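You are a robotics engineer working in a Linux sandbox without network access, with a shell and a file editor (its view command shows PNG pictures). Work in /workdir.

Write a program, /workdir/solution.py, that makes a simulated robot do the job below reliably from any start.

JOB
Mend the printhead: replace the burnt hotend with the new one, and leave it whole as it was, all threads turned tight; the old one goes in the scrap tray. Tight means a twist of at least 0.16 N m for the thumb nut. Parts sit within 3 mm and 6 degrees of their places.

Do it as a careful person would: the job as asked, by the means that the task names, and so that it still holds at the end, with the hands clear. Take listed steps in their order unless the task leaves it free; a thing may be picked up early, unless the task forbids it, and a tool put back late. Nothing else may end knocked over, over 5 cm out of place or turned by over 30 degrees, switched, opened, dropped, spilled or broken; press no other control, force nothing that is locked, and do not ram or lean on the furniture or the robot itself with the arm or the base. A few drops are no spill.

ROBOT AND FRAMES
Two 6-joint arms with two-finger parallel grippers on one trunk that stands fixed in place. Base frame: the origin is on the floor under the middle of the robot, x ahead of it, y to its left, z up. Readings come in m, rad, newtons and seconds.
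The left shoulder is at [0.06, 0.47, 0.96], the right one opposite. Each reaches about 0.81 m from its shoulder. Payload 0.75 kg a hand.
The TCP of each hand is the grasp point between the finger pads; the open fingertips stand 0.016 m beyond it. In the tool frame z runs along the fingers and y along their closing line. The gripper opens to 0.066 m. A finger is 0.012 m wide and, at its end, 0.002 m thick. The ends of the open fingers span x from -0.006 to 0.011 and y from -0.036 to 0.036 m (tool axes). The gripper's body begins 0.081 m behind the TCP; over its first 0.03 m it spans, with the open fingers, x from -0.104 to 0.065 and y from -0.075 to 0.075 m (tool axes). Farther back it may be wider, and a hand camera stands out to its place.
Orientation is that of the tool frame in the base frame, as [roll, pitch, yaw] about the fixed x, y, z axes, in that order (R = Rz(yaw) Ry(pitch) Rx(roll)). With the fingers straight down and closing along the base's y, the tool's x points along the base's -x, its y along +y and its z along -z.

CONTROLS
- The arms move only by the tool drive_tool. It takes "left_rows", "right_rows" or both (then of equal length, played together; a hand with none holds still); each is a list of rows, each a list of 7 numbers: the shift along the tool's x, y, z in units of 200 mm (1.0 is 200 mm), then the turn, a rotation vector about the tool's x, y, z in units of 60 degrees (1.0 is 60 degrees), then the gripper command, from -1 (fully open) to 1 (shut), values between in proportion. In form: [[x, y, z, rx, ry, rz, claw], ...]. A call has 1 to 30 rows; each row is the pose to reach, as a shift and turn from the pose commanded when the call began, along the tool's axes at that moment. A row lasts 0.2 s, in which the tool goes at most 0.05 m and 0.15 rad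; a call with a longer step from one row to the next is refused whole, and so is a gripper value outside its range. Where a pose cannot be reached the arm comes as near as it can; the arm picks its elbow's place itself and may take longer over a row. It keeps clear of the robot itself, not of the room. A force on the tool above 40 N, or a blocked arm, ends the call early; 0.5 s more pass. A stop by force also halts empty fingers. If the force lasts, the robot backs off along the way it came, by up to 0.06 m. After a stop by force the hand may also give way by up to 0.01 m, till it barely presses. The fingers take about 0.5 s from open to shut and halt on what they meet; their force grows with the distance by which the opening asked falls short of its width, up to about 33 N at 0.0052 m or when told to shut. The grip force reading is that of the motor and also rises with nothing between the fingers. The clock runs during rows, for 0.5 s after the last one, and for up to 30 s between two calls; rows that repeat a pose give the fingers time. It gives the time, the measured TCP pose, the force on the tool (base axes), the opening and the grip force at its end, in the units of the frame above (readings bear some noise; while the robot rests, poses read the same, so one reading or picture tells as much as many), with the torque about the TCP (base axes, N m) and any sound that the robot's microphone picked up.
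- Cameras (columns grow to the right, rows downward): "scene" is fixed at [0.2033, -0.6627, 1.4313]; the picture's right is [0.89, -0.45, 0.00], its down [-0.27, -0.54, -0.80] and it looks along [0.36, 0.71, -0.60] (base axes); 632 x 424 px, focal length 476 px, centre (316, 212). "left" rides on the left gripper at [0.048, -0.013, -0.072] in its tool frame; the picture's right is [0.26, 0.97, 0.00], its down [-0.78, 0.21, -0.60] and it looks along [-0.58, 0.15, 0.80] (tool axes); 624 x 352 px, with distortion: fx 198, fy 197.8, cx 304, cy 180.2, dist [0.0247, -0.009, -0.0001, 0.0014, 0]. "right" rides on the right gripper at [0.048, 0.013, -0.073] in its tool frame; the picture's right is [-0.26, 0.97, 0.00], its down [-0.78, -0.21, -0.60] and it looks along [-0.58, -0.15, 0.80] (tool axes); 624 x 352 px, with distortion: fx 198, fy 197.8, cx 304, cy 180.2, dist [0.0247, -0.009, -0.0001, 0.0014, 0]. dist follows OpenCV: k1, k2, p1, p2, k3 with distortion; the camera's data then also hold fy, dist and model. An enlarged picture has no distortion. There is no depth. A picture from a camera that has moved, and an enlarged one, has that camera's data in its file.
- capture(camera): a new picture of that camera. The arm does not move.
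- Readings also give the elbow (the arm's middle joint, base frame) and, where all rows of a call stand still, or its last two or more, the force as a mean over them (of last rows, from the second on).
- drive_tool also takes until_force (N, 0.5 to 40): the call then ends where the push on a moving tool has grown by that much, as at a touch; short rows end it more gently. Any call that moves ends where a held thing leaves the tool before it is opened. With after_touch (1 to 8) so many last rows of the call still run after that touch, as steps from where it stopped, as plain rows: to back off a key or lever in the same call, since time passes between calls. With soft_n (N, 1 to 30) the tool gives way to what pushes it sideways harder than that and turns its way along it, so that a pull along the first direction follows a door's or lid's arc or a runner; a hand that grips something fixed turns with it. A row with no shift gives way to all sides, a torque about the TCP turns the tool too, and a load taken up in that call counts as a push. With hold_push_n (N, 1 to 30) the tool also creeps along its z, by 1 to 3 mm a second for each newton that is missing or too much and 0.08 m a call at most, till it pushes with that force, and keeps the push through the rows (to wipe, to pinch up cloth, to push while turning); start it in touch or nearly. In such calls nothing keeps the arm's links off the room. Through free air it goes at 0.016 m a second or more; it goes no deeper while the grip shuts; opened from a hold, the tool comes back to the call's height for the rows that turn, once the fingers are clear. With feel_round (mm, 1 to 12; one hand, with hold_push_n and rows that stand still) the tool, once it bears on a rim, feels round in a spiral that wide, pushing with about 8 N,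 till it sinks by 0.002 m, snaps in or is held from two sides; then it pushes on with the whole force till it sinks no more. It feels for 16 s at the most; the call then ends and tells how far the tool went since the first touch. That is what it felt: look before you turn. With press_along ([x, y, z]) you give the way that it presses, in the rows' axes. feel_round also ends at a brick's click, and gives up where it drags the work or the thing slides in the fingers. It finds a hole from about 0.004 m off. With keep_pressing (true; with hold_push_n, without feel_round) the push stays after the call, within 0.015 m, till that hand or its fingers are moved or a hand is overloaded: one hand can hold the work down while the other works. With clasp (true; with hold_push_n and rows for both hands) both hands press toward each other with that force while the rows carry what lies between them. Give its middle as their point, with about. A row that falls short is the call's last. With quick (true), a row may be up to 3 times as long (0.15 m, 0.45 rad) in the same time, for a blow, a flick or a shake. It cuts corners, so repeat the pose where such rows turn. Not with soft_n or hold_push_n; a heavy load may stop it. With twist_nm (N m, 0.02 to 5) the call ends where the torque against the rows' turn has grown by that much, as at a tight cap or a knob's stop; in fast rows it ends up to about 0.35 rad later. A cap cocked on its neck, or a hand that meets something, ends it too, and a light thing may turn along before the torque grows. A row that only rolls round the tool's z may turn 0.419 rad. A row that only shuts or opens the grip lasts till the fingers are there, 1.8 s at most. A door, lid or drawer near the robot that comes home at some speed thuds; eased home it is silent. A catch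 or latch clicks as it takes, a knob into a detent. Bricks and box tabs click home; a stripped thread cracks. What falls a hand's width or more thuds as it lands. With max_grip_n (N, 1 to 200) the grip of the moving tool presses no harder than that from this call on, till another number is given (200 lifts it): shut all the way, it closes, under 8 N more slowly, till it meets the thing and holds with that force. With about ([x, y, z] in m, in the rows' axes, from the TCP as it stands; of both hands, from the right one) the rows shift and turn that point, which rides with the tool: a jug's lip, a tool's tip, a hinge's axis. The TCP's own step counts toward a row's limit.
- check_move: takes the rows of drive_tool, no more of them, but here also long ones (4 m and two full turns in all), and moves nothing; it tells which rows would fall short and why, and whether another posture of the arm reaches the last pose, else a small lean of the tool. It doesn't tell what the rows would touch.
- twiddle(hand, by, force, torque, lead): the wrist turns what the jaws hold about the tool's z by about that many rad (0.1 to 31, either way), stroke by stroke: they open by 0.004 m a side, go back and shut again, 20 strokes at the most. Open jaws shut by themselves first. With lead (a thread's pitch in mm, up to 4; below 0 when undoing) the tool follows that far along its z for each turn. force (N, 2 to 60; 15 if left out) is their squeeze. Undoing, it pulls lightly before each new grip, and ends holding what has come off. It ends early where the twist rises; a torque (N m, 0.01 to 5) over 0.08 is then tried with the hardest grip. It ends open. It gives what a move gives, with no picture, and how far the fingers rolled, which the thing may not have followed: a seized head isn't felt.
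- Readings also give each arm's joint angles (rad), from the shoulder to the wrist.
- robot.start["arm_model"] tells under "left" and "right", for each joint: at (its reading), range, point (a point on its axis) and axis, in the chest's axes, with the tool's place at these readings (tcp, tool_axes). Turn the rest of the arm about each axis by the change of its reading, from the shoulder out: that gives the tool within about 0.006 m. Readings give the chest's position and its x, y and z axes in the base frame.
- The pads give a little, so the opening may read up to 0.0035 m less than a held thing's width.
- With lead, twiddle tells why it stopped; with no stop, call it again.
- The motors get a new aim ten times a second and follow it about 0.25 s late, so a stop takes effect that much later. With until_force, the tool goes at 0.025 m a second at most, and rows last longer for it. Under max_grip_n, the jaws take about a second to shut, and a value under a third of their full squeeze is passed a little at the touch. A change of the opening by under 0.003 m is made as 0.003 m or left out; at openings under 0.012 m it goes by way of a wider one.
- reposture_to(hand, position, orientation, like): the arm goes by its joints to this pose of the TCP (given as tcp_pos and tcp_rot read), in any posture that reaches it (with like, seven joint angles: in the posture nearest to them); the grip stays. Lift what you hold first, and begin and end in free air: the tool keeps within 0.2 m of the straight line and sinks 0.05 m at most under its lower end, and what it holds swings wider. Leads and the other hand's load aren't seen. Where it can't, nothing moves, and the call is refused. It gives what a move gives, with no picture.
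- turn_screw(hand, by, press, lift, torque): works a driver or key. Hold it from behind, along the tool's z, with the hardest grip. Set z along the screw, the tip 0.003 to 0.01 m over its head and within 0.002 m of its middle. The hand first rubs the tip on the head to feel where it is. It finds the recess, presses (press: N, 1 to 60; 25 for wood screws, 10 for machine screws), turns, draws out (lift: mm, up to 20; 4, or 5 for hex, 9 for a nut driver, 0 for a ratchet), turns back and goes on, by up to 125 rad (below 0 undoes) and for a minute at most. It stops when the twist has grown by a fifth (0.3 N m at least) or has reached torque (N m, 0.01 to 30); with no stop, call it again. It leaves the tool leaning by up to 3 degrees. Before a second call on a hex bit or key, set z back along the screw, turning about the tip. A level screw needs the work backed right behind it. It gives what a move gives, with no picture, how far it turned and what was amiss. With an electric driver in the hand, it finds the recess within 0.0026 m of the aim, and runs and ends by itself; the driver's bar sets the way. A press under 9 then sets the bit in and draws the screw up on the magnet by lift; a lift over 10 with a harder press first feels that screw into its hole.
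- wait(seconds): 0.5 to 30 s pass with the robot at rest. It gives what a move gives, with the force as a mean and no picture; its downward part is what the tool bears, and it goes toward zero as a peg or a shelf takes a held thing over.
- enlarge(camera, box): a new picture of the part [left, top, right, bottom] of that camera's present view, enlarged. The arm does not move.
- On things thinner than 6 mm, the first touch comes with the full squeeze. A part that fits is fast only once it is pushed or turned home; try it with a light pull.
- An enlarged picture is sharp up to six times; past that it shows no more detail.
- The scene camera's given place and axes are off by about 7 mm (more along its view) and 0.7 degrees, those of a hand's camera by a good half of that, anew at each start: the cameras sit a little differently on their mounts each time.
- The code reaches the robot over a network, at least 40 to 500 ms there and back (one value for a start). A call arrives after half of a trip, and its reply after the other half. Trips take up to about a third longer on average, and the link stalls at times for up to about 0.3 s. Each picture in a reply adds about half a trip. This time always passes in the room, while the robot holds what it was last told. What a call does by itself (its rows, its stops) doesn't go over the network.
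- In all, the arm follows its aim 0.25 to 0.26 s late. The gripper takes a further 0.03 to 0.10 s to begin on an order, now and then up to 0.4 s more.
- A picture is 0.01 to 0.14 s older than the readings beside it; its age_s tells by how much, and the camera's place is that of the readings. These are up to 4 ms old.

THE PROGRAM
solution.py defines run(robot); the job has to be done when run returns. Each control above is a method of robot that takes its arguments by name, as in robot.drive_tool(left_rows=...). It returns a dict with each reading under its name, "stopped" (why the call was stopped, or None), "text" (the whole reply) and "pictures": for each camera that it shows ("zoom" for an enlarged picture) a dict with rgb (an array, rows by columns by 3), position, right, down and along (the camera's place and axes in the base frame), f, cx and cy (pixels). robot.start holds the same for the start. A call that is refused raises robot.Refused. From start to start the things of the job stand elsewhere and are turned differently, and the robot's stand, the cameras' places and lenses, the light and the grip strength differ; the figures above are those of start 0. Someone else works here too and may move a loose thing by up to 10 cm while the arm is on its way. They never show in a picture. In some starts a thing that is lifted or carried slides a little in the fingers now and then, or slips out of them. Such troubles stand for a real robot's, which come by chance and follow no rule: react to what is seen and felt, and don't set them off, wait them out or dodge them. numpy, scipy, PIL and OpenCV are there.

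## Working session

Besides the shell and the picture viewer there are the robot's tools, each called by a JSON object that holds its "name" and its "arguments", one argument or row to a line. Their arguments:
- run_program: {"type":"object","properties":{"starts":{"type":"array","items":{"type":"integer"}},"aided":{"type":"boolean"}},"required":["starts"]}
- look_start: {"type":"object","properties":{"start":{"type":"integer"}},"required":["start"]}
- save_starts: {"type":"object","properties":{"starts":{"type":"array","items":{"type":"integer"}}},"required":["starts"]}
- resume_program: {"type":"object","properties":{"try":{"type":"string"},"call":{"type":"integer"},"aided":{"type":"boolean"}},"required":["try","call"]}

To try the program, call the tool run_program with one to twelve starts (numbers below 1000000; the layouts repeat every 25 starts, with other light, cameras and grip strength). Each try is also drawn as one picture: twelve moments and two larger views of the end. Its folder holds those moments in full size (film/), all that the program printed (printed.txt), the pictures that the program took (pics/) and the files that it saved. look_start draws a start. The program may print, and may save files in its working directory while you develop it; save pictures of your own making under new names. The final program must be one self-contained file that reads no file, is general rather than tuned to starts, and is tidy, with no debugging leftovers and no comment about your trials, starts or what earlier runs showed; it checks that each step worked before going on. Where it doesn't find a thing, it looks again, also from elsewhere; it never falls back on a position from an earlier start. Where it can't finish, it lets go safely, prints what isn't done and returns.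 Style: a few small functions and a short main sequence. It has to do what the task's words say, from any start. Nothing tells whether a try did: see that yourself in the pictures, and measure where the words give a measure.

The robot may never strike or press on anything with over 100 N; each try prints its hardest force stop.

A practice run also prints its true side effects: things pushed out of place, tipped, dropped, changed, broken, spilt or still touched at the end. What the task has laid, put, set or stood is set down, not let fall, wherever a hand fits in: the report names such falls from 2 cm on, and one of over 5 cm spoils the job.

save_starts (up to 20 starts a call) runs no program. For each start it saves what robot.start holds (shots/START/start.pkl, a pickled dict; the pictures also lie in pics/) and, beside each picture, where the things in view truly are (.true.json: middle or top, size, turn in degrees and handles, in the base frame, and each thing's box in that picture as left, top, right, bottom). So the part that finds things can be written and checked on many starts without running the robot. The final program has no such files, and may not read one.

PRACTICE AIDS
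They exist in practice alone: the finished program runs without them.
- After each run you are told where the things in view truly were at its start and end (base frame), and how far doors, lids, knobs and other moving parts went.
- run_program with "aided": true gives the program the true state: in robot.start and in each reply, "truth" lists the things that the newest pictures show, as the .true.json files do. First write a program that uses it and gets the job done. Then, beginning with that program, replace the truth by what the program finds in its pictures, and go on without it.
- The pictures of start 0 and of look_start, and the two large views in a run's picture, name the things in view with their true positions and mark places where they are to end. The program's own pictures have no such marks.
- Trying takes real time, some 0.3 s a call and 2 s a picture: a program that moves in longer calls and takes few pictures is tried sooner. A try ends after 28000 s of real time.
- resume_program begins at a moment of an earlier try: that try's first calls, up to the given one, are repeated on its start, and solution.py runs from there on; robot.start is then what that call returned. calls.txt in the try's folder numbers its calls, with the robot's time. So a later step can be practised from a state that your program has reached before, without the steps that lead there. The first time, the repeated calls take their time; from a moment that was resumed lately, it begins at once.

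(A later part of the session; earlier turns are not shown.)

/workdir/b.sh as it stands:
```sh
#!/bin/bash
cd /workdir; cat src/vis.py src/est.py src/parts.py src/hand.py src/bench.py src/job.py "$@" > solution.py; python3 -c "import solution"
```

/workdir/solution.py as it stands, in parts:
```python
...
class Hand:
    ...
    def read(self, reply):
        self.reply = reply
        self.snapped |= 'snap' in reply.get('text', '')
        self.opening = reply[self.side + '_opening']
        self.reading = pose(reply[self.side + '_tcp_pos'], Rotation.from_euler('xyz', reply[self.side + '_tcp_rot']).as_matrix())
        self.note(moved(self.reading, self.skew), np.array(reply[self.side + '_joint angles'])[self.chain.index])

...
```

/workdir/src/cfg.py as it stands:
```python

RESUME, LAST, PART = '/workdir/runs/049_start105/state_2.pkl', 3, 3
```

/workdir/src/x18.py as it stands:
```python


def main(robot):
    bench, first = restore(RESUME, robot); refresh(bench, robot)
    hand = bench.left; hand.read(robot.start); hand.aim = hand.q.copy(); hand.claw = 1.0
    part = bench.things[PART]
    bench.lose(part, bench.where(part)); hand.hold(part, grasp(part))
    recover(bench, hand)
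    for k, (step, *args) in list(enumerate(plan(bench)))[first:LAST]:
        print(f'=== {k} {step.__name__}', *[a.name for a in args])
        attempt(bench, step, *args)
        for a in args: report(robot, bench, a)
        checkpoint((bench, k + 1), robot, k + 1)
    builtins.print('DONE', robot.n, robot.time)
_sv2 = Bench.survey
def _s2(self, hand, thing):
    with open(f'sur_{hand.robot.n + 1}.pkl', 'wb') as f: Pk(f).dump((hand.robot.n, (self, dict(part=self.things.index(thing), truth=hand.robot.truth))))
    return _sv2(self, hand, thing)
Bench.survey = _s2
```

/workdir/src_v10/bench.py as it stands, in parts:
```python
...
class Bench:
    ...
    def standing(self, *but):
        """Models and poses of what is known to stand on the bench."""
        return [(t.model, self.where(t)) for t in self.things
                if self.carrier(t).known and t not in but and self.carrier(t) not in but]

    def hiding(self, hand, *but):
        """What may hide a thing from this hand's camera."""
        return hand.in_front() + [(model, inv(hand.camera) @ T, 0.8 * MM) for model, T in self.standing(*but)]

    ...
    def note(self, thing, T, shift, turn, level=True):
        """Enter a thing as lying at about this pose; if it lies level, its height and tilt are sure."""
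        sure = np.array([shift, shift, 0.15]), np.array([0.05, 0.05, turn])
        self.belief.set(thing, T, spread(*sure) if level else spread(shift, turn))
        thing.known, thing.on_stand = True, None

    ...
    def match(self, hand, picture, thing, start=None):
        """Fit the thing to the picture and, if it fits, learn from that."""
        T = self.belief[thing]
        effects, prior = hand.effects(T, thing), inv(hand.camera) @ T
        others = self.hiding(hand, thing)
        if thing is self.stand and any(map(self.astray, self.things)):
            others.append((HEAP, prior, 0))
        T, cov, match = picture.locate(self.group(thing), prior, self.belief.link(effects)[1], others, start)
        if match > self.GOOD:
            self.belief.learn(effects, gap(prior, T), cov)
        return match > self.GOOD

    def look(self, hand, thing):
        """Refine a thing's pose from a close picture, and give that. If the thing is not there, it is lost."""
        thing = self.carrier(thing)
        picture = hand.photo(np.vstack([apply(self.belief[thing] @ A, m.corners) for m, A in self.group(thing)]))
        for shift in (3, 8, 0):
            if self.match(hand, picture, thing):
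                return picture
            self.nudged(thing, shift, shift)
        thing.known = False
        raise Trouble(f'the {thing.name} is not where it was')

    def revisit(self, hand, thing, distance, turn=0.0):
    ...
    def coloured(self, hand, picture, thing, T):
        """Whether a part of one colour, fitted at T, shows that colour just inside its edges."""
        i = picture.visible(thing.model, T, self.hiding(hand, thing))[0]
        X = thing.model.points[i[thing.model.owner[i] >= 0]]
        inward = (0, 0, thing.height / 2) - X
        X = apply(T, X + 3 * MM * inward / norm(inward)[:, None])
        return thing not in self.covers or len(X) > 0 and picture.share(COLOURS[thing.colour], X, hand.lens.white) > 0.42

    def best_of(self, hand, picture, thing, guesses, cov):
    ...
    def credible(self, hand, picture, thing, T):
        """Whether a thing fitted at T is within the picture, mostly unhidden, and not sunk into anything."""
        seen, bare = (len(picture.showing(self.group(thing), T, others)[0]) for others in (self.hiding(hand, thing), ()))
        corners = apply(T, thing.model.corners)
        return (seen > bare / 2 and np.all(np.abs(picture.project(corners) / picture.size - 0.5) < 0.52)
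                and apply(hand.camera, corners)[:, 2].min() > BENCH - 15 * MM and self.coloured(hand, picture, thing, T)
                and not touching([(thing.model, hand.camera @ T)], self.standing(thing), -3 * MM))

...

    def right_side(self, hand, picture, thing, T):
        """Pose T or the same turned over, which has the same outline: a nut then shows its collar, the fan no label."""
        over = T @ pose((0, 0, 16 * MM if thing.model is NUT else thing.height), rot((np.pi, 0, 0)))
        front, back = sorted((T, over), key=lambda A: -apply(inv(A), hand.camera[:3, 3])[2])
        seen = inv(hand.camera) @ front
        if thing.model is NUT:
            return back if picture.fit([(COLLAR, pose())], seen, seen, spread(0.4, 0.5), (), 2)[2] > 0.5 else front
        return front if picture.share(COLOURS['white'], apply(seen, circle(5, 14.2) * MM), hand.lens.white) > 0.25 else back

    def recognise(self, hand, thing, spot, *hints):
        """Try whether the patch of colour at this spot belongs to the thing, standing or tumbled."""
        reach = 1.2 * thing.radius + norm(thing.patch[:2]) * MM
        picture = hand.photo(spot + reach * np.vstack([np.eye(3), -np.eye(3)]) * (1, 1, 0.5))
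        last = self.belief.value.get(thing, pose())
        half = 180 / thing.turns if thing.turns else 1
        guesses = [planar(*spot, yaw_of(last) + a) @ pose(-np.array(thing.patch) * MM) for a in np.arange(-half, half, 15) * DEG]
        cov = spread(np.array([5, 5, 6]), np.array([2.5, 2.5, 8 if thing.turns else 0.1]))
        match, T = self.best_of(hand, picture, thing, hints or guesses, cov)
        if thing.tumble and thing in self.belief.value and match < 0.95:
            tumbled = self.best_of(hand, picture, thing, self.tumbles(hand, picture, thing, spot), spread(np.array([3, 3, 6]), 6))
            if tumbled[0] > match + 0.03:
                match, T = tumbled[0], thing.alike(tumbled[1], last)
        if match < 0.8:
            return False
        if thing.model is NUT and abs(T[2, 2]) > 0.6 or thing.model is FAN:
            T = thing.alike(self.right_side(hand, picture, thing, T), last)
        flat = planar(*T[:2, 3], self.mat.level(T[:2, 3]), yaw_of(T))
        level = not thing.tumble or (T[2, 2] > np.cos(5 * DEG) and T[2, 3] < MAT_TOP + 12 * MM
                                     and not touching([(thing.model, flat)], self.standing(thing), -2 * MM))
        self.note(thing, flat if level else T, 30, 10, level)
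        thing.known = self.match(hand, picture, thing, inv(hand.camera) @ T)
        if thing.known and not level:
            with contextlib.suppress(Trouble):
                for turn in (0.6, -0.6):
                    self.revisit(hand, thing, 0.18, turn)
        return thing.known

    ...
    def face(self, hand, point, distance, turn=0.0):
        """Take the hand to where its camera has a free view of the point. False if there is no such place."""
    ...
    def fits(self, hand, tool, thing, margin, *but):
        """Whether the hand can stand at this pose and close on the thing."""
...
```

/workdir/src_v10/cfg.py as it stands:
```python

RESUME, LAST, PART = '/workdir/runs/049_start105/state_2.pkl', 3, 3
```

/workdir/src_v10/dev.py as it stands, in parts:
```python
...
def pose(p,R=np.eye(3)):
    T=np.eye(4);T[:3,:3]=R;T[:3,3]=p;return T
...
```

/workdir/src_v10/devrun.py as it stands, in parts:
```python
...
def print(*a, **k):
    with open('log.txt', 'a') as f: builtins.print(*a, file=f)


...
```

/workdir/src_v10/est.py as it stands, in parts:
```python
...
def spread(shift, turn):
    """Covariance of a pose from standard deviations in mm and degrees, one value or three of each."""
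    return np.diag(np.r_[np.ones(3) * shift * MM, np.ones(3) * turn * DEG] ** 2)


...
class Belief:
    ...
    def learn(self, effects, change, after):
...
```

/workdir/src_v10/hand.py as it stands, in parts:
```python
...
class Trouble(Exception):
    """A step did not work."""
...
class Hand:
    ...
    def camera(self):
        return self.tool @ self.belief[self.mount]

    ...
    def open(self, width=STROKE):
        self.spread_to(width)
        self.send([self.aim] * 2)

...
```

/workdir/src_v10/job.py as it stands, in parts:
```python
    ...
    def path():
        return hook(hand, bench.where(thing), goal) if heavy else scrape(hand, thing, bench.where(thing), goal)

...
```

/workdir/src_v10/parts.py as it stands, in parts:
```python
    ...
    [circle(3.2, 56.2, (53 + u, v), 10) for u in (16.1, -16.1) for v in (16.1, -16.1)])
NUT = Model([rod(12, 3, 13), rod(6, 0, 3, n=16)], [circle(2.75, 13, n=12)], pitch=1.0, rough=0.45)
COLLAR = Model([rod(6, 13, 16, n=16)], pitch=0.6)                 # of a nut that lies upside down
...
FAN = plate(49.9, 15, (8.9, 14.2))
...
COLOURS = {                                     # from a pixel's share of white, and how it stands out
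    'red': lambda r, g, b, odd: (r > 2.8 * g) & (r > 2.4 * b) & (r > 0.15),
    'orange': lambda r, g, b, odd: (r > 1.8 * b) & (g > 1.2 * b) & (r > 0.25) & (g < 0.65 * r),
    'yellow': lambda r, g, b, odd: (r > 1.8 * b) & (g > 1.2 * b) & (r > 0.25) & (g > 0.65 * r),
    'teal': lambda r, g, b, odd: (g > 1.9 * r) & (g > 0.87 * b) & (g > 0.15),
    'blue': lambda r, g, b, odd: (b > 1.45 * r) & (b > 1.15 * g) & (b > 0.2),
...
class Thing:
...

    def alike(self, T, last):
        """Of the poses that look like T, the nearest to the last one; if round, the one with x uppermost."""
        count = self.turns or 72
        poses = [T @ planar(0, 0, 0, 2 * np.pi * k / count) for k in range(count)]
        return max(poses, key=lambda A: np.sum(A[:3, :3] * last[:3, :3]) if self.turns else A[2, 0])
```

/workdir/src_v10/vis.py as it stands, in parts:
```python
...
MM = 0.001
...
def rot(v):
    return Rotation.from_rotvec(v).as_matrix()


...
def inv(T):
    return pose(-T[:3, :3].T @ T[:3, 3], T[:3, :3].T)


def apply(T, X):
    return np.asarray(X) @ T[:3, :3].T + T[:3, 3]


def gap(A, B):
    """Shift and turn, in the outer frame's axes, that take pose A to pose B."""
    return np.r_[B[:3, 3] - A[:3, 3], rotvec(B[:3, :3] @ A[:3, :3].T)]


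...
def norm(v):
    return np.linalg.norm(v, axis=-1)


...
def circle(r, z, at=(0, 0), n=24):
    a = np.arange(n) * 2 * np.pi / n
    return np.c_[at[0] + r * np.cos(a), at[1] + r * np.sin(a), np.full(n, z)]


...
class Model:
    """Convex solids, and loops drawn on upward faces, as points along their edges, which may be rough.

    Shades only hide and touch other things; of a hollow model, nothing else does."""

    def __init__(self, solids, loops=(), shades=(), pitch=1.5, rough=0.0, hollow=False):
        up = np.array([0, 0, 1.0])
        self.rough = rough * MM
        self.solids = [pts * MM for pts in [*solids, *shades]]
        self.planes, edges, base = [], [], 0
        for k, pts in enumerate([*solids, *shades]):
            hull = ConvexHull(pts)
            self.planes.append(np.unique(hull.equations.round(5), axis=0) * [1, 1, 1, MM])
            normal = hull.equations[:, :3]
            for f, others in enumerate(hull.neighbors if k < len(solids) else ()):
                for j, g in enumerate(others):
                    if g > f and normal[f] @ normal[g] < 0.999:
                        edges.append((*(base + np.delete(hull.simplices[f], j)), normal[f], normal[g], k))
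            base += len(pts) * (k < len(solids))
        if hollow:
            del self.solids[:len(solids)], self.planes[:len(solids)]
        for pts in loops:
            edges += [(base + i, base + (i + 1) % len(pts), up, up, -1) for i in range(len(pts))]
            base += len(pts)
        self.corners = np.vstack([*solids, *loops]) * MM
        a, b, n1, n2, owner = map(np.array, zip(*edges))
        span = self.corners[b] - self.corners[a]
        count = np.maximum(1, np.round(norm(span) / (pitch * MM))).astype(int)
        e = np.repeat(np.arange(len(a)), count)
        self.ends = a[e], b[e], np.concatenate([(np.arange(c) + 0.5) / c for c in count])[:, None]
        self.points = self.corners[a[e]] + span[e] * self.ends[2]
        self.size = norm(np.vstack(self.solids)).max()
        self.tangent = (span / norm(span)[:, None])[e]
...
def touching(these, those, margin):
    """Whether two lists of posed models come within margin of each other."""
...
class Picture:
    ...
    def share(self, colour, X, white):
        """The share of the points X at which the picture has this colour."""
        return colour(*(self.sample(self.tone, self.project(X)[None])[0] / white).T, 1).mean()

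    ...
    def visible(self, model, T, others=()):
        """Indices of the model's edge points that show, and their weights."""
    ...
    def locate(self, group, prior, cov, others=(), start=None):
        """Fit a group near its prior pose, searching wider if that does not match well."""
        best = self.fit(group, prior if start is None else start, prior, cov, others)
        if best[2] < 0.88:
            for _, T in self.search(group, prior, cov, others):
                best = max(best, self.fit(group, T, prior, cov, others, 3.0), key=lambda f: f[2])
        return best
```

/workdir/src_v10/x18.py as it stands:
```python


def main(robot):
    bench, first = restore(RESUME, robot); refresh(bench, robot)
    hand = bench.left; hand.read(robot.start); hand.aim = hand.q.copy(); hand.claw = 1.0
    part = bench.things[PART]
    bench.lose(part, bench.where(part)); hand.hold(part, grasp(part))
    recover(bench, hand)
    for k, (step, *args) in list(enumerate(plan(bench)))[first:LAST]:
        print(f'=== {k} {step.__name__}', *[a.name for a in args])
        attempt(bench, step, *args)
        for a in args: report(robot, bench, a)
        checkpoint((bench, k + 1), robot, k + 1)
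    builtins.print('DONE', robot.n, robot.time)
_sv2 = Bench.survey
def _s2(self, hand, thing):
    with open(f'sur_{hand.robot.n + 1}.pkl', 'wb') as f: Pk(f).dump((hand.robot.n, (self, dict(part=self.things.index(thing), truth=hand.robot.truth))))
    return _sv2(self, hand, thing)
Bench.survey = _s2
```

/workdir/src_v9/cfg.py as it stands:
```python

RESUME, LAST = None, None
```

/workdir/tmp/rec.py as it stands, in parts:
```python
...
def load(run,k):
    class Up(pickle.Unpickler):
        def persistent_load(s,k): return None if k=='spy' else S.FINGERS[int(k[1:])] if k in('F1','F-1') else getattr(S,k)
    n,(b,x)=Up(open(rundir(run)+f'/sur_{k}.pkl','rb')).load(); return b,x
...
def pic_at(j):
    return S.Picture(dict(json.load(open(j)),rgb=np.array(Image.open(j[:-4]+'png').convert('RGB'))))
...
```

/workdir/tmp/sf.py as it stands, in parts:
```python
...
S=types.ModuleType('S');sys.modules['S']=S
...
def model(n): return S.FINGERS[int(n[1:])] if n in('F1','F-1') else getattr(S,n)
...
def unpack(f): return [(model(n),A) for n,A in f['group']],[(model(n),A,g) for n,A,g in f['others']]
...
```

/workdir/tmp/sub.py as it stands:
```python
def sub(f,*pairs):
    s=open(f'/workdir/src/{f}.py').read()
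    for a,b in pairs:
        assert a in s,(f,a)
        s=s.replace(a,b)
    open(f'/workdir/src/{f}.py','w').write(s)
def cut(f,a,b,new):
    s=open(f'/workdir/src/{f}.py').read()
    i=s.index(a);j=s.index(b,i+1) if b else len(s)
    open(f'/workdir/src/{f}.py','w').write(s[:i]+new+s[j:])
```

```bash
cd /workdir/tmp; cat > col2.py <<'E'
from rec import *
import os
o=pickle.load(open('col0.pkl','rb'))+pickle.load(open('col1.pkl','rb')); FF={};W={}; out=[]
for d,c,j,plain,cos,z,m,a,b in o:
    if d not in FF:
        FF[d]=fits(d); p=d+'/pics/000_left.json'
        if not os.path.exists(p): p=glob.glob('/workdir/runs/*_'+d.split('_')[-1]+'/pics/000_left.json')[0]
        W[d]=pic_at(p).white
    f=[f for f in FF[d] if f['call']==c and f['group'][0][0]=='NUT' and f['match']>0.7][-1]
    pic=pic_at(j); T=f['T']; M=S.NUT
    i=pic.visible(M,T,unpack(f)[1])[0]; X=M.points[i[M.owner[i]>=0]]
    inward=(0,0,.0065)-X; X=S.apply(T,X+.003*inward/S.norm(inward)[:,None])
    y=pic.share(S.COLOURS['yellow'],X,W[d]); g=pic.share(lambda r,g,b,o:S.COLOURS['yellow'](r,g,b,o)|(g>1.05),X,W[d])
    k=pic.share(lambda r,g,b,o:(r>1.6*b)&(g>1.15*b)|(g>1.05),X,W[d])
    out.append((d,c,m,y,g,k,cos))
x=np.array([r[2:] for r in out])
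for k in (1,2,3): print(np.histogram(x[:,k],np.arange(0,1.11,.1))[0])
for r in out:
    if r[4]<0.7 or r[2]<0.9 or '050' in r[0] and 156<r[1]<166: print(r[0][14:],r[1],np.round(r[2:],2))
E
OMP_NUM_THREADS=1 python3 col2.py
```

```text
[  2   5   2   5   4  13  21  25  27  36 124]
[  0   4   2   5   3  11  12  23  25  41 138]
[  0   2   1   0   1   0   2   4   9  11 234]
045_start43 136 [0.99 0.56 0.56 1.   0.86]
045_start45 117 [0.96 0.61 0.61 1.   0.87]
045_start47 86 [0.86 0.5  1.   1.   0.99]
045_start47 131 [0.98 0.45 0.45 1.   0.87]
045_start47 843 [0.86 1.   1.   1.   0.94]
046_start56 105 [0.95 0.56 0.56 1.   0.9 ]
049_start105 119 [0.93 0.59 0.59 1.   0.87]
045_start42 76 [0.89 0.99 0.99 1.   0.91]
045_start42 78 [0.86 0.95 0.95 1.   0.89]
045_start42 650 [0.7  0.68 0.68 0.83 0.99]
045_start44 90 [1.   0.64 0.64 1.   0.88]
045_start44 92 [1.   0.56 0.56 1.   0.88]
045_start44 133 [0.97 0.66 0.66 1.   0.86]
045_start46 169 [0.99 0.62 0.68 0.69 0.22]
045_start46 182 [0.98 0.64 0.68 0.79 0.28]
045_start46 185 [0.99 0.61 0.61 1.   0.28]
045_start46 261 [0.98 0.55 0.55 1.   0.88]
045_start49 104 [0.95 0.56 0.56 1.   0.87]
046_start53 128 [0.95 0.65 0.65 1.   0.91]
046_start55 66 [1.   0.7  0.7  1.   0.89]
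046_start55 150 [0.98 0.36 0.36 1.   0.89]
046_start55 300 [0.89 0.63 1.   1.   0.98]
046_start55 542 [0.96 0.47 0.47 1.   0.88]
046_start57 99 [0.79 0.71 0.71 0.95 0.05]
046_start57 101 [0.91 0.3  0.3  0.71 0.56]
046_start57 103 [0.82 0.33 0.33 0.76 0.52]
046_start57 154 [0.94 0.39 0.39 1.   0.87]
046_start57 393 [0.79 0.02 0.19 0.2  0.5 ]
046_start57 441 [0.74 0.14 0.14 0.18 0.57]
046_start57 492 [0.72 0.15 0.15 0.17 0.58]
046_start60 108 [1.   0.24 0.24 1.   0.9 ]
046_start60 566 [1.   0.68 0.68 1.   0.96]
046_start60 574 [1.   0.34 0.34 1.   0.94]
046_start60 578 [1.   0.1  0.1  1.   0.96]
046_start60 609 [1.   0.52 0.52 1.   0.48]
046_start60 611 [0.99 0.55 0.55 1.   0.48]
046_start60 619 [0.99 0.69 0.7  0.82 0.28]
046_start60 625 [1.   0.61 0.61 0.98 0.34]
046_start60 627 [1.   0.55 0.55 0.97 0.34]
050_start105 138 [0.86 0.98 0.98 1.   0.91]
050_start105 140 [0.89 0.84 0.84 0.98 0.88]
050_start105 157 [0.8  0.81 0.81 0.88 0.04]
050_start105 159 [0.95 0.4  0.4  0.64 0.75]
050_start105 161 [0.94 0.23 0.23 0.47 0.61]
050_start105 163 [0.76 0.58 0.58 0.86 0.91]
050_start105 165 [0.77 0.59 0.59 0.86 0.93]
```

```bash
cd /workdir; cat tmp/sub.py; PYTHONPATH=tmp python3 - <<'E'
from sub import *
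sub('vis',("""    \"\"\"Convex solids, and loops drawn on upward faces, as points along their edges, which may be rough.
""","""    \"\"\"Convex solids, and loops drawn on the foot or on upward faces, as points along their edges, which may be rough.
"""),
("""        up = np.array([0, 0, 1.0])
""",""),
("""        for pts in loops:
            edges += [(base + i, base + (i + 1) % len(pts), up, up, -1) for i in range(len(pts))]
""","""        for pts in loops:
            out = np.array([0, 0, 1.0 if pts[0, 2] else -1.0])
            edges += [(base + i, base + (i + 1) % len(pts), out, out, -1) for i in range(len(pts))]
"""))
sub('parts',("[circle(2.75, 13, n=12)], pitch=1.0, rough=0.45)","[circle(2.75, z, n=12) for z in (0, 13)], pitch=1.0, rough=0.45)"),
("""    'teal': lambda""","""    'brass': lambda r, g, b, odd: (r > 1.6 * b) & (g > 1.15 * b) | (g > 1.05),
    'teal': lambda"""),
("""    def alike(self, T, last):""","""    def turned_over(self, T):
        \"\"\"The pose, upside down, in which it has the same outline as at T.\"\"\"
        return T @ pose((0, 0, 16 * MM if self.model is NUT else self.height), rot((np.pi, 0, 0)))

    def alike(self, T, last):"""))
sub('bench',("""        if match > self.GOOD:
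            self.belief.learn(effects, gap(prior, T), cov)
        return match > self.GOOD
""","""        good = match > self.GOOD and (thing.model is not NUT or self.coloured(hand, picture, thing, T))
        if good:
            self.belief.learn(effects, gap(prior, T), cov)
        return good
"""),
("""            if self.match(hand, picture, thing):
                return picture
""","""            if self.match(hand, picture, thing):
                if thing.model is NUT and self.shows_collar(hand, picture, thing, self.belief[thing]):
                    self.note(thing, thing.turned_over(self.belief[thing]), 3, 12, level=False)
                    raise Trouble('the thumb nut lies the other way up')
                return picture
"""),
("""        return thing not in self.covers or len(X) > 0 and picture.share(COLOURS[thing.colour], X, hand.lens.white) > 0.42
""","""        colour, least = ('brass', 0.6) if thing.model is NUT else (thing.colour, 0.42)
        return thing not in self.covers or len(X) > 0 and picture.share(COLOURS[colour], X, hand.lens.white) > least
"""),
("""        corners = apply(T, thing.model.corners)
        return (seen""","""        corners = apply(T, thing.model.corners)
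        nearest = pose(T[:3, 3] * (1 - thing.model.rough / thing.radius), T[:3, :3])        # a rough rim blurs the depth
        return (seen"""),
("touching([(thing.model, hand.camera @ T)], self.standing(thing), -3 * MM))","touching([(thing.model, hand.camera @ nearest)], self.standing(thing), -3 * MM))"),
("        if match < 0.8:\n            return False\n        if thing.model is NUT and abs(T[2, 2]) > 0.6 or thing.model is FAN:",
 "        if match < (0.8 if thing.turns else 0.85):\n            return False\n        if thing.model is NUT and abs(T[2, 2]) > 0.6 or thing.model is FAN:"))
cut('bench','    def right_side(','    def recognise(','''    def shows_collar(self, hand, picture, nut, T):
        """Whether a collar stands on what, by pose T, is the nut's plain face."""
        seen = inv(hand.camera) @ T
        return (seen[:3, 2] @ seen[:3, 3] < -0.6 * norm(seen[:3, 3])
                and picture.locate([(COLLAR, pose())], seen, spread(1, 1), self.hiding(hand, nut))[2] > 0.58)

    def right_side(self, hand, picture, thing, T):
        """Pose T or the same turned over: a nut then shows its collar, the fan no label."""
        front, back = sorted((T, thing.turned_over(T)), key=lambda A: -apply(inv(A), hand.camera[:3, 3])[2])
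        if thing.model is NUT:
            return back if self.shows_collar(hand, picture, thing, front) else front
        label = apply(inv(hand.camera) @ front, circle(5, 14.2) * MM)
        return front if picture.share(COLOURS['white'], label, hand.lens.white) > 0.25 else back

''')
E
grep -n "def right_side" -A12 src/bench.py | head -20; cd tmp;  OMP_NUM_THREADS=1 python3 rec.py 050_start105 85:86,88:89,93:94,99:100,111:112,124:125,147:148,155:156,155:157,177:178 | grep -v "^   "
```

```text
def sub(f,*pairs):
    s=open(f'/workdir/src/{f}.py').read()
    for a,b in pairs:
        assert a in s,(f,a)
        s=s.replace(a,b)
    open(f'/workdir/src/{f}.py','w').write(s)
def cut(f,a,b,new):
    s=open(f'/workdir/src/{f}.py').read()
    i=s.index(a);j=s.index(b,i+1) if b else len(s)
    open(f'/workdir/src/{f}.py','w').write(s[:i]+new+s[j:])
199:    def right_side(self, hand, picture, thing, T):
200-        """Pose T or the same turned over: a nut then shows its collar, the fan no label."""
201-        front, back = sorted((T, thing.turned_over(T)), key=lambda A: -apply(inv(A), hand.camera[:3, 3])[2])
202-        if thing.model is NUT:
203-            return back if self.shows_collar(hand, picture, thing, front) else front
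204-        label = apply(inv(hand.camera) @ front, circle(5, 14.2) * MM)
205-        return front if picture.share(COLOURS['white'], label, hand.lens.white) > 0.25 else back
206-
207-    def recognise(self, hand, thing, spot, *hints):
208-        """Try whether the patch of colour at this spot belongs to the thing, standing or tumbled."""
209-        reach = 1.2 * thing.radius + norm(thing.patch[:2]) * MM
210-        picture = hand.photo(spot + reach * np.vstack([np.eye(3), -np.eye(3)]) * (1, 1, 0.5))
211-        last = self.belief.value.get(thing, pose())
86 True 0.3 spot [538.51 320.91 764.  ] [538.56 317.94 759.9 ] 174
89 True 0.2 spot [534.75 323.76 764.  ] [538.39 317.48 760.2 ] 173
94 False 0.7 spot [539.15 315.71 764.  ] [526.8  330.48 842.69] 1
100 True 1.4 spot [540.29 322.03 764.  ] [540.38 321.64 759.83] 166
112 True 0.2 spot [538.21 321.75 764.  ] [539.65 320.13 758.48] 173
125 False 1.1 spot [539.65 326.78 764.  ] [526.8  330.48 842.69] 1
148 True 0.2 spot [539.26 321.57 764.  ] [539.95 319.07 758.09] 174
156 False 0.6 spot [538.51 317.14 764.  ] [538.74 320.76 764.28] 14
157 False 0.6 spot [538.51 317.14 764.  ] [538.74 320.76 764.28] 14
178 True 0.2 spot [538.57 321.86 764.  ] [538.45 320.29 755.53] 173
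```

```bash
cd /workdir; ./b.sh src/devrun.py src/x18.py src/cfg.py; python3 -c "import ast;ast.parse(open('solution.py').read())"
```

```text
(no output)
```

{"name": "resume_program", "arguments": {
  "try": "047_start105",
  "call": 121,
  "aided": true
}}

```text
start 105: the program ran to its end; ended at 418 s after 48 calls; force stops 0; side effects: none; picture: runs/051_start105/film.png
truly, at the start (base frame, m): print head stand middle [0.565, 0.281, 0.782], turned -99.0 degrees; new hotend middle [0.663, 0.072, 0.76], turned 92.0 degrees; clamp plate middle [0.566, 0.291, 0.788], turned -99.0 degrees; heat sink fan middle [0.566, 0.291, 0.799], turned -99.0 degrees; fan guard middle [0.566, 0.291, 0.811], turned -99.0 degrees; air duct middle [0.572, 0.33, 0.776], turned -99.0 degrees; thumb nut middle [0.583, 0.268, 0.821], turned -99.0 degrees; thumb nut middle [0.55, 0.314, 0.821], turned -99.0 degrees; scrap tray top [0.663, -0.31, 0.752], turned -90.0 degrees; print head board middle [0.593, -0.115, 0.744], turned -90.0 degrees
truly, at the end (base frame, m): print head stand middle [0.565, 0.281, 0.782], turned -99.0 degrees; new hotend middle [0.663, 0.072, 0.76], turned 92.0 degrees; clamp plate middle [0.566, 0.292, 0.788], turned -99.0 degrees; heat sink fan middle [0.566, 0.291, 0.799], turned -99.0 degrees; fan guard middle [0.566, 0.292, 0.811], turned -99.0 degrees; air duct middle [0.572, 0.33, 0.776], turned -99.0 degrees; thumb nut middle [0.444, 0.313, 0.746], turned -161.0 degrees; thumb nut middle [0.427, 0.367, 0.746], turned -139.0 degrees; scrap tray top [0.663, -0.31, 0.752], turned -90.0 degrees; scrap tray middle [0.663, -0.31, 0.763], turned -90.0 degrees; print head board middle [0.593, -0.115, 0.744], turned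 -90.0 degrees; print head leaflet middle [0.862, -0.1, 0.873], turned -90.0 degrees
DONE 127 417.3
```

```bash
cd /workdir; ./b.sh; cut -c1-200 runs/051_start105/log.txt | head -80
```

```text
> recover call 79 t=0 left
=== 2 take_off thumb nut
  match 83 stand 0.94 [1.45 0.5  0.8 ] [-0.01 -0.16  0.24] f=464
  inspect 83 thumb nut 0.62 None
  survey 85 thumb nut [array([538., 321., 764.])]
  match 86 thumb nut 0.99 [ 0.33 -0.25 -2.74] [-1.96 -4.79  1.42] f=898
  match 88 thumb nut 0.97 [-1.26  2.06  2.72] [1.89 1.53 0.13] f=900
  match 90 thumb nut 1.00 [ 0.09 -1.29  1.13] [-0.83  0.13  1.06] f=906
  recognise 90 thumb nut [538. 321. 764.] True 175 [([0.444, 0.313, 0.746], 0), ([0.531, 0.322, 0.765], 165)]
> pick_up call 90 t=298.3 left thumb nut
  match 92 thumb nut 0.90 [-1.39  0.61  0.14] [-0.23 -0.44  0.4 ] f=892
  match 94 thumb nut 1.00 [-0.95  0.32 -0.7 ] [ 0.03 -0.5   0.2 ] f=891
  load 101 thumb nut 0.99 [-0.05  0.09  0.21] [0.05 0.82 0.01] open 0.0222
> set_down call 101 t=340.6 left
  load 103 thumb nut 0.97 [-0.12  0.02  0.23] [0.12 1.22 0.04] open 0.0222
  match 107 thumb nut 1.00 [ 0.65  0.89 -2.07] [0.08 0.19 0.14] f=893
> pick_up call 107 t=352.4 left thumb nut
  match 109 thumb nut 0.99 [0.27 2.98 0.71] [ 0.06 -0.14  0.24] f=893
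  match 111 thumb nut 0.99 [-0.03  0.14  0.09] [-0.   -0.01 -0.01] f=903
  load 115 thumb nut 1.00 [ 0.23  0.11 -0.11] [-0.02  0.01 -0.01] open 0.0223
> set_down call 115 t=395.8 left
  # 116 ['stopped in row 6 (left hand): the held thing left the tool; the commanded pose is now the measured one']
> recover call 116 t=398.3 left
> recover call 118 t=402.6 right
Trying again: stopped in row 6 (left hand): the held thing left the tool; the commanded pose is now the measured one.
  survey 122 thumb nut [array([436., 363., 749.])]
  match 123 thumb nut 0.98 [-1.07  0.39  4.24] [ 0.64 -3.93 -1.4 ] f=900
  match 125 thumb nut 0.95 [-0.72  2.72  4.85] [-1.2   0.54  1.12] f=906
  match 127 thumb nut 0.98 [-0.35 -1.24  1.28] [-0.24  0.53 -0.23] f=900
  recognise 127 thumb nut [436. 363. 749.] True 170 [([0.444, 0.313, 0.746], 0), ([0.427, 0.367, 0.746], 180)]
    thumb nut at [436.04 362.37 743.36] -14.9 | true ([0.427, 0.367, 0.746], -139.0, 180)
== checkpoint 3 call 127 time 417.3 cpu 58 16:20:16
```

```bash
cd /workdir; ./b.sh; cp solution.py final_052.py; wc -l solution.py; tail -3 solution.py
```

```text
1832 solution.py
            print(' ', step.__name__.replace('_', ' '), *(thing.name for thing in things))
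    for hand in (bench.left, bench.right):
        let_go(bench, hand)
```

{"name": "run_program", "arguments": {
  "starts": [110,111,112,113,114,115,116,117,118,119]
}}

```text
start 110: the program ran to its end; ended at 994 s after 532 calls; force stops 0; side effects: none; picture: runs/052_start110/film.png
truly, at the start (base frame, m): print head stand middle [0.533, 0.273, 0.782], turned -91.0 degrees; new hotend middle [0.643, 0.034, 0.76], turned 93.0 degrees; clamp plate middle [0.533, 0.283, 0.788], turned -91.0 degrees; heat sink fan middle [0.533, 0.283, 0.799], turned -91.0 degrees; fan guard middle [0.533, 0.283, 0.811], turned -91.0 degrees; air duct middle [0.534, 0.322, 0.776], turned -91.0 degrees; thumb nut middle [0.552, 0.263, 0.821], turned -91.0 degrees; thumb nut middle [0.513, 0.304, 0.821], turned -91.0 degrees; scrap tray top [0.652, -0.348, 0.752], turned -89.0 degrees; print head board middle [0.577, -0.155, 0.744], turned -89.0 degrees
truly, at the end (base frame, m): print head stand middle [0.532, 0.275, 0.782], turned -91.0 degrees; clamp plate middle [0.532, 0.284, 0.788], turned -91.0 degrees; heat sink fan middle [0.532, 0.284, 0.799], turned -91.0 degrees; fan guard middle [0.532, 0.285, 0.811], turned -91.0 degrees; air duct middle [0.533, 0.324, 0.776], turned -91.0 degrees; thumb nut middle [0.551, 0.264, 0.821], turned -69.0 degrees; thumb nut middle [0.512, 0.305, 0.821], turned -77.0 degrees; burnt hotend middle [0.654, -0.346, 0.764], turned 32.0 degrees; scrap tray top [0.652, -0.348, 0.752], turned -89.0 degrees; scrap tray middle [0.652, -0.348, 0.763], turned -89.0 degrees; print head board middle [0.577, -0.155, 0.744], turned -89.0 degrees; print head leaflet middle [0.859, -0.118, 0.873], turned -89.0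 degrees
Trying again: something lies where the burnt hotend was to go.
The printhead is mended.

start 111: the program ran to its end; ended at 1175 s after 625 calls; force stops 0; side effects: none; picture: runs/052_start111/film.png
truly, at the start (base frame, m): print head stand middle [0.517, 0.355, 0.782], turned -66.0 degrees; new hotend middle [0.651, 0.047, 0.76], turned 92.0 degrees; clamp plate middle [0.513, 0.364, 0.788], turned -66.0 degrees; heat sink fan middle [0.513, 0.364, 0.799], turned -66.0 degrees; fan guard middle [0.513, 0.364, 0.811], turned -66.0 degrees; air duct middle [0.497, 0.4, 0.776], turned -66.0 degrees; thumb nut middle [0.539, 0.354, 0.821], turned -66.0 degrees; thumb nut middle [0.487, 0.374, 0.821], turned -66.0 degrees; burnt hotend middle [0.51, 0.371, 0.772], turned 136.0 degrees; scrap tray top [0.654, -0.335, 0.752], turned -89.0 degrees; print head board middle [0.583, -0.141, 0.744], turned -89.0 degrees
truly, at the end (base frame, m): print head stand middle [0.514, 0.357, 0.782], turned -66.0 degrees; clamp plate middle [0.51, 0.366, 0.788], turned -66.0 degrees; heat sink fan middle [0.511, 0.366, 0.799], turned -66.0 degrees; fan guard middle [0.511, 0.367, 0.811], turned -66.0 degrees; air duct middle [0.495, 0.402, 0.776], turned -66.0 degrees; thumb nut middle [0.537, 0.356, 0.821], turned -47.0 degrees; thumb nut middle [0.484, 0.377, 0.821], turned -39.0 degrees; burnt hotend middle [0.65, -0.334, 0.764], turned -180.0 degrees; scrap tray top [0.654, -0.335, 0.752], turned -89.0 degrees; scrap tray middle [0.654, -0.335, 0.763], turned -89.0 degrees; print head board middle [0.583, -0.141, 0.744], turned -89.0 degrees; print head leaflet middle [0.854, -0.14, 0.873], turned -89.0 degrees
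Trying again: the new hotend is not where it was.
The printhead is mended.

start 112: the program ran to its end; ended at 947 s after 528 calls; force stops 0; side effects: none; picture: runs/052_start112/film.png
truly, at the start (base frame, m): print head stand middle [0.467, 0.356, 0.782], turned -106.0 degrees; new hotend middle [0.647, 0.059, 0.76], turned 91.0 degrees; clamp plate middle [0.47, 0.366, 0.788], turned -106.0 degrees; heat sink fan middle [0.47, 0.366, 0.799], turned -106.0 degrees; fan guard middle [0.47, 0.366, 0.811], turned -106.0 degrees; air duct middle [0.481, 0.403, 0.776], turned -106.0 degrees; thumb nut middle [0.484, 0.341, 0.821], turned -106.0 degrees; thumb nut middle [0.456, 0.39, 0.821], turned -106.0 degrees; scrap tray top [0.644, -0.323, 0.752], turned -90.0 degrees; scrap tray middle [0.644, -0.323, 0.763], turned -90.0 degrees
truly, at the end (base frame, m): print head stand middle [0.463, 0.359, 0.782], turned -104.0 degrees; clamp plate middle [0.466, 0.369, 0.788], turned -104.0 degrees; heat sink fan middle [0.466, 0.369, 0.799], turned -104.0 degrees; fan guard middle [0.465, 0.369, 0.811], turned -104.0 degrees; air duct middle [0.475, 0.407, 0.776], turned -104.0 degrees; thumb nut middle [0.48, 0.345, 0.821], turned -118.0 degrees; thumb nut middle [0.451, 0.393, 0.821], turned -112.0 degrees; burnt hotend middle [0.638, -0.325, 0.764], turned -152.0 degrees; scrap tray top [0.644, -0.323, 0.752], turned -90.0 degrees; scrap tray middle [0.644, -0.323, 0.763], turned -90.0 degrees; print head board middle [0.576, -0.127, 0.744], turned -90.0 degrees; print head leaflet middle [0.847, -0.162, 0.873], turned -90.0 degrees
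The printhead is mended.

start 113: the program ran to its end; ended at 1038 s after 551 calls; force stops 0; side effects: none; picture: runs/052_start113/film.png
truly, at the start (base frame, m): print head stand middle [0.503, 0.291, 0.782], turned -90.0 degrees; new hotend middle [0.653, 0.046, 0.76], turned 91.0 degrees; clamp plate middle [0.503, 0.301, 0.788], turned -90.0 degrees; heat sink fan middle [0.503, 0.301, 0.799], turned -90.0 degrees; fan guard middle [0.503, 0.301, 0.811], turned -90.0 degrees; air duct middle [0.503, 0.34, 0.776], turned -90.0 degrees; thumb nut middle [0.523, 0.281, 0.821], turned -90.0 degrees; thumb nut middle [0.483, 0.321, 0.821], turned -90.0 degrees; scrap tray top [0.646, -0.336, 0.752], turned -91.0 degrees; print head board middle [0.58, -0.14, 0.744], turned -91.0 degrees
truly, at the end (base frame, m): print head stand middle [0.503, 0.294, 0.782], turned -89.0 degrees; clamp plate middle [0.503, 0.304, 0.788], turned -89.0 degrees; heat sink fan middle [0.503, 0.304, 0.799], turned -89.0 degrees; fan guard middle [0.503, 0.304, 0.811], turned -89.0 degrees; air duct middle [0.502, 0.343, 0.776], turned -89.0 degrees; thumb nut middle [0.523, 0.284, 0.821], turned -65.0 degrees; thumb nut middle [0.483, 0.324, 0.821], turned -71.0 degrees; burnt hotend middle [0.641, -0.335, 0.764], turned -176.0 degrees; scrap tray top [0.646, -0.336, 0.752], turned -91.0 degrees; scrap tray middle [0.646, -0.336, 0.763], turned -91.0 degrees; print head board middle [0.58, -0.14, 0.744], turned -91.0 degrees; print head leaflet middle [0.862, -0.15, 0.873], turned -90.0 degrees
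The printhead is mended.

start 114: the program ran to its end; ended at 1340 s after 630 calls; force stops 0; side effects: none; picture: runs/052_start114/film.png
truly, at the start (base frame, m): print head stand middle [0.496, 0.305, 0.782], turned -70.0 degrees; new hotend middle [0.658, 0.061, 0.76], turned 93.0 degrees; clamp plate middle [0.492, 0.315, 0.788], turned -70.0 degrees; heat sink fan middle [0.492, 0.315, 0.799], turned -70.0 degrees; fan guard middle [0.492, 0.315, 0.811], turned -70.0 degrees; air duct middle [0.479, 0.351, 0.776], turned -70.0 degrees; thumb nut middle [0.518, 0.303, 0.821], turned -70.0 degrees; thumb nut middle [0.467, 0.327, 0.821], turned -70.0 degrees; burnt hotend middle [0.49, 0.321, 0.772], turned -162.0 degrees; scrap tray top [0.668, -0.321, 0.752], turned -89.0 degrees; print head board middle [0.593, -0.128, 0.744], turned -89.0 degrees
truly, at the end (base frame, m): print head stand middle [0.494, 0.308, 0.782], turned -71.0 degrees; new hotend middle [0.489, 0.324, 0.772], turned 83.0 degrees; clamp plate middle [0.491, 0.318, 0.788], turned -71.0 degrees; heat sink fan middle [0.492, 0.318, 0.799], turned -71.0 degrees; fan guard middle [0.491, 0.318, 0.811], turned -71.0 degrees; air duct middle [0.479, 0.355, 0.776], turned -71.0 degrees; thumb nut middle [0.517, 0.306, 0.821], turned -158.0 degrees; thumb nut middle [0.466, 0.33, 0.821], turned -122.0 degrees; burnt hotend middle [0.665, -0.319, 0.764], turned 163.0 degrees; scrap tray top [0.668, -0.321, 0.752], turned -89.0 degrees; scrap tray middle [0.668, -0.321, 0.763], turned -89.0 degrees; print head board middle [0.593, -0.128, 0.744], turned -89.0 degrees; print head leaflet middle [0.862, -0.15, 0.873], turned -90.0 degrees
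Trying again: stopped in row 5 (left hand): the held thing left the tool; the commanded pose is now the measured one.
The printhead is mended.

start 115: the program ran to its end; ended at 988 s after 510 calls; force stops 0; side effects: none; picture: runs/052_start115/film.png
truly, at the start (base frame, m): print head stand middle [0.483, 0.403, 0.782], turned -55.0 degrees; new hotend middle [0.648, 0.037, 0.76], turned 92.0 degrees; clamp plate middle [0.478, 0.411, 0.788], turned -55.0 degrees; heat sink fan middle [0.478, 0.411, 0.799], turned -55.0 degrees; fan guard middle [0.478, 0.411, 0.811], turned -55.0 degrees; air duct middle [0.455, 0.443, 0.776], turned -55.0 degrees; thumb nut middle [0.505, 0.406, 0.821], turned -55.0 degrees; thumb nut middle [0.45, 0.416, 0.821], turned -55.0 degrees; burnt hotend middle [0.474, 0.417, 0.772], turned 150.0 degrees; scrap tray top [0.648, -0.345, 0.752], turned -90.0 degrees; print head board middle [0.578, -0.15, 0.744], turned -90.0 degrees
truly, at the end (base frame, m): print head stand middle [0.482, 0.404, 0.782], turned -56.0 degrees; new hotend middle [0.472, 0.418, 0.772], turned -157.0 degrees; clamp plate middle [0.476, 0.412, 0.788], turned -55.0 degrees; heat sink fan middle [0.476, 0.412, 0.799], turned -56.0 degrees; fan guard middle [0.476, 0.413, 0.811], turned -56.0 degrees; air duct middle [0.454, 0.445, 0.776], turned -56.0 degrees; thumb nut middle [0.504, 0.407, 0.821], turned -22.0 degrees; thumb nut middle [0.448, 0.418, 0.821], turned -21.0 degrees; burnt hotend middle [0.643, -0.343, 0.764], turned -180.0 degrees; scrap tray top [0.648, -0.345, 0.752], turned -90.0 degrees; scrap tray middle [0.648, -0.345, 0.763], turned -90.0 degrees; print head board middle [0.578, -0.15, 0.744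], turned -90.0 degrees; print head leaflet middle [0.856, -0.124, 0.873], turned -89.0 degrees
The printhead is mended.

start 116: the program ran to its end; ended at 819 s after 411 calls; force stops 0; side effects: none; picture: runs/052_start116/film.png
truly, at the start (base frame, m): print head stand middle [0.529, 0.385, 0.782], turned -90.0 degrees; new hotend middle [0.664, 0.05, 0.76], turned 92.0 degrees; clamp plate middle [0.529, 0.395, 0.788], turned -90.0 degrees; heat sink fan middle [0.529, 0.395, 0.799], turned -90.0 degrees; fan guard middle [0.529, 0.395, 0.811], turned -90.0 degrees; air duct middle [0.53, 0.434, 0.776], turned -90.0 degrees; thumb nut middle [0.549, 0.375, 0.821], turned -90.0 degrees; thumb nut middle [0.509, 0.415, 0.821], turned -90.0 degrees; scrap tray top [0.666, -0.332, 0.752], turned -90.0 degrees; print head board middle [0.595, -0.137, 0.744], turned -90.0 degrees
truly, at the end (base frame, m): print head stand middle [0.527, 0.387, 0.782], turned -89.0 degrees; new hotend middle [0.664, 0.05, 0.76], turned 92.0 degrees; clamp plate middle [0.615, 0.507, 0.744], turned -89.0 degrees; heat sink fan middle [0.643, 0.406, 0.747], turned -89.0 degrees; fan guard middle [0.525, 0.259, 0.744], turned -89.0 degrees; air duct middle [0.507, 0.5, 0.755], turned -89.0 degrees; thumb nut middle [0.429, 0.503, 0.746], turned -77.0 degrees; thumb nut middle [0.431, 0.316, 0.746], turned -76.0 degrees; burnt hotend middle [0.456, 0.183, 0.752], turned 56.0 degrees; scrap tray top [0.666, -0.332, 0.752], turned -90.0 degrees; scrap tray middle [0.666, -0.332, 0.763], turned -90.0 degrees; print head board middle [0.595, -0.137, 0.744], turned -90.0 degrees; print head leaflet middle [0.862, -0.15, 0.873], turned -90.0 degrees
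Trying again: something lies where the burnt hotend was to go.
Trying again: the burnt hotend is not in the tray.
Trying again: the burnt hotend is not in the tray.
Trying again: the burnt hotend is not in the tray.
Trying again: the burnt hotend is not in the tray.
Trying again: the burnt hotend is not in the tray.
Giving up: the burnt hotend is not in the tray. Not done:
  scrap burnt hotend
  put on new hotend
  put on air duct
  put on clamp plate
  put on fan
  put on fan guard
  tighten thumb nut
  tighten thumb nut

start 117: the program ran to its end; ended at 1299 s after 592 calls; force stops 0; side effects: none; picture: runs/052_start117/film.png
truly, at the start (base frame, m): print head stand middle [0.514, 0.286, 0.782], turned -65.0 degrees; new hotend middle [0.657, 0.065, 0.76], turned 93.0 degrees; clamp plate middle [0.51, 0.295, 0.788], turned -65.0 degrees; heat sink fan middle [0.51, 0.295, 0.799], turned -65.0 degrees; fan guard middle [0.51, 0.295, 0.811], turned -65.0 degrees; air duct middle [0.494, 0.33, 0.776], turned -65.0 degrees; thumb nut middle [0.537, 0.285, 0.821], turned -65.0 degrees; thumb nut middle [0.484, 0.304, 0.821], turned -65.0 degrees; burnt hotend middle [0.507, 0.301, 0.772], turned 138.0 degrees; scrap tray top [0.667, -0.317, 0.752], turned -89.0 degrees; print head board middle [0.592, -0.124, 0.744], turned -89.0 degrees
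truly, at the end (base frame, m): print head stand middle [0.514, 0.289, 0.782], turned -66.0 degrees; new hotend middle [0.507, 0.304, 0.772], turned 124.0 degrees; clamp plate middle [0.51, 0.298, 0.788], turned -66.0 degrees; heat sink fan middle [0.51, 0.298, 0.799], turned -66.0 degrees; fan guard middle [0.51, 0.298, 0.811], turned -66.0 degrees; air duct middle [0.494, 0.334, 0.776], turned -66.0 degrees; thumb nut middle [0.536, 0.288, 0.821], turned -26.0 degrees; thumb nut middle [0.483, 0.308, 0.821], turned -20.0 degrees; burnt hotend middle [0.663, -0.315, 0.764], turned 174.0 degrees; scrap tray top [0.667, -0.317, 0.752], turned -89.0 degrees; scrap tray middle [0.667, -0.317, 0.763], turned -89.0 degrees; print head board middle [0.592, -0.124, 0.744], turned -89.0 degrees; print head leaflet middle [0.862, -0.15, 0.873], turned -90.0 degrees
Trying again: the new hotend is not where it was.
Trying again: the new hotend is not where it was.
The printhead is mended.

start 118: the program ran to its end; ended at 1001 s after 558 calls; force stops 0; side effects: none; picture: runs/052_start118/film.png
truly, at the start (base frame, m): print head stand middle [0.556, 0.349, 0.782], turned -118.0 degrees; new hotend middle [0.645, 0.039, 0.76], turned 95.0 degrees; clamp plate middle [0.561, 0.358, 0.788], turned -118.0 degrees; heat sink fan middle [0.561, 0.358, 0.799], turned -118.0 degrees; fan guard middle [0.561, 0.358, 0.811], turned -118.0 degrees; air duct middle [0.58, 0.392, 0.776], turned -118.0 degrees; thumb nut middle [0.569, 0.331, 0.821], turned -118.0 degrees; thumb nut middle [0.553, 0.385, 0.821], turned -118.0 degrees; scrap tray top [0.662, -0.342, 0.752], turned -87.0 degrees; print head board middle [0.583, -0.151, 0.744], turned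 -87.0 degrees
truly, at the end (base frame, m): print head stand middle [0.553, 0.351, 0.782], turned -116.0 degrees; clamp plate middle [0.557, 0.36, 0.788], turned -116.0 degrees; heat sink fan middle [0.557, 0.36, 0.799], turned -116.0 degrees; fan guard middle [0.557, 0.36, 0.811], turned -116.0 degrees; air duct middle [0.574, 0.395, 0.776], turned -116.0 degrees; thumb nut middle [0.566, 0.333, 0.821], turned -135.0 degrees; thumb nut middle [0.548, 0.386, 0.821], turned -138.0 degrees; burnt hotend middle [0.66, -0.342, 0.764], turned -118.0 degrees; scrap tray top [0.662, -0.342, 0.752], turned -87.0 degrees; scrap tray middle [0.662, -0.342, 0.763], turned -87.0 degrees; print head board middle [0.583, -0.151, 0.744], turned -87.0 degrees; print head leaflet middle [0.863, -0.158, 0.873], turned -90.0 degrees
Trying again: the burnt hotend is not where it was.
The printhead is mended.

start 119: the program ran to its end; ended at 946 s after 557 calls; force stops 0; side effects: none; picture: runs/052_start119/film.png
truly, at the start (base frame, m): print head stand middle [0.57, 0.381, 0.782], turned -130.0 degrees; new hotend middle [0.644, 0.048, 0.76], turned 93.0 degrees; clamp plate middle [0.577, 0.389, 0.788], turned -130.0 degrees; heat sink fan middle [0.577, 0.389, 0.799], turned -130.0 degrees; fan guard middle [0.577, 0.389, 0.811], turned -130.0 degrees; air duct middle [0.602, 0.419, 0.776], turned -130.0 degrees; thumb nut middle [0.579, 0.361, 0.821], turned -130.0 degrees; thumb nut middle [0.574, 0.417, 0.821], turned -130.0 degrees; scrap tray top [0.654, -0.334, 0.752], turned -89.0 degrees; print head board middle [0.579, -0.141, 0.744], turned -89.0 degrees
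truly, at the end (base frame, m): print head stand middle [0.57, 0.381, 0.782], turned -129.0 degrees; new hotend middle [0.58, 0.395, 0.772], turned 108.0 degrees; clamp plate middle [0.576, 0.39, 0.788], turned -129.0 degrees; heat sink fan middle [0.576, 0.389, 0.799], turned -129.0 degrees; fan guard middle [0.576, 0.389, 0.811], turned -129.0 degrees; air duct middle [0.6, 0.42, 0.776], turned -129.0 degrees; thumb nut middle [0.579, 0.361, 0.821], turned -165.0 degrees; thumb nut middle [0.573, 0.417, 0.821], turned -172.0 degrees; burnt hotend middle [0.65, -0.335, 0.764], turned -87.0 degrees; scrap tray top [0.654, -0.334, 0.752], turned -89.0 degrees; scrap tray middle [0.654, -0.334, 0.763], turned -89.0 degrees; print head board middle [0.579, -0.141, 0.744], turned -89.0 degrees; print head leaflet middle [0.852, -0.108, 0.873], turned -89.0 degrees
The printhead is mended.
```

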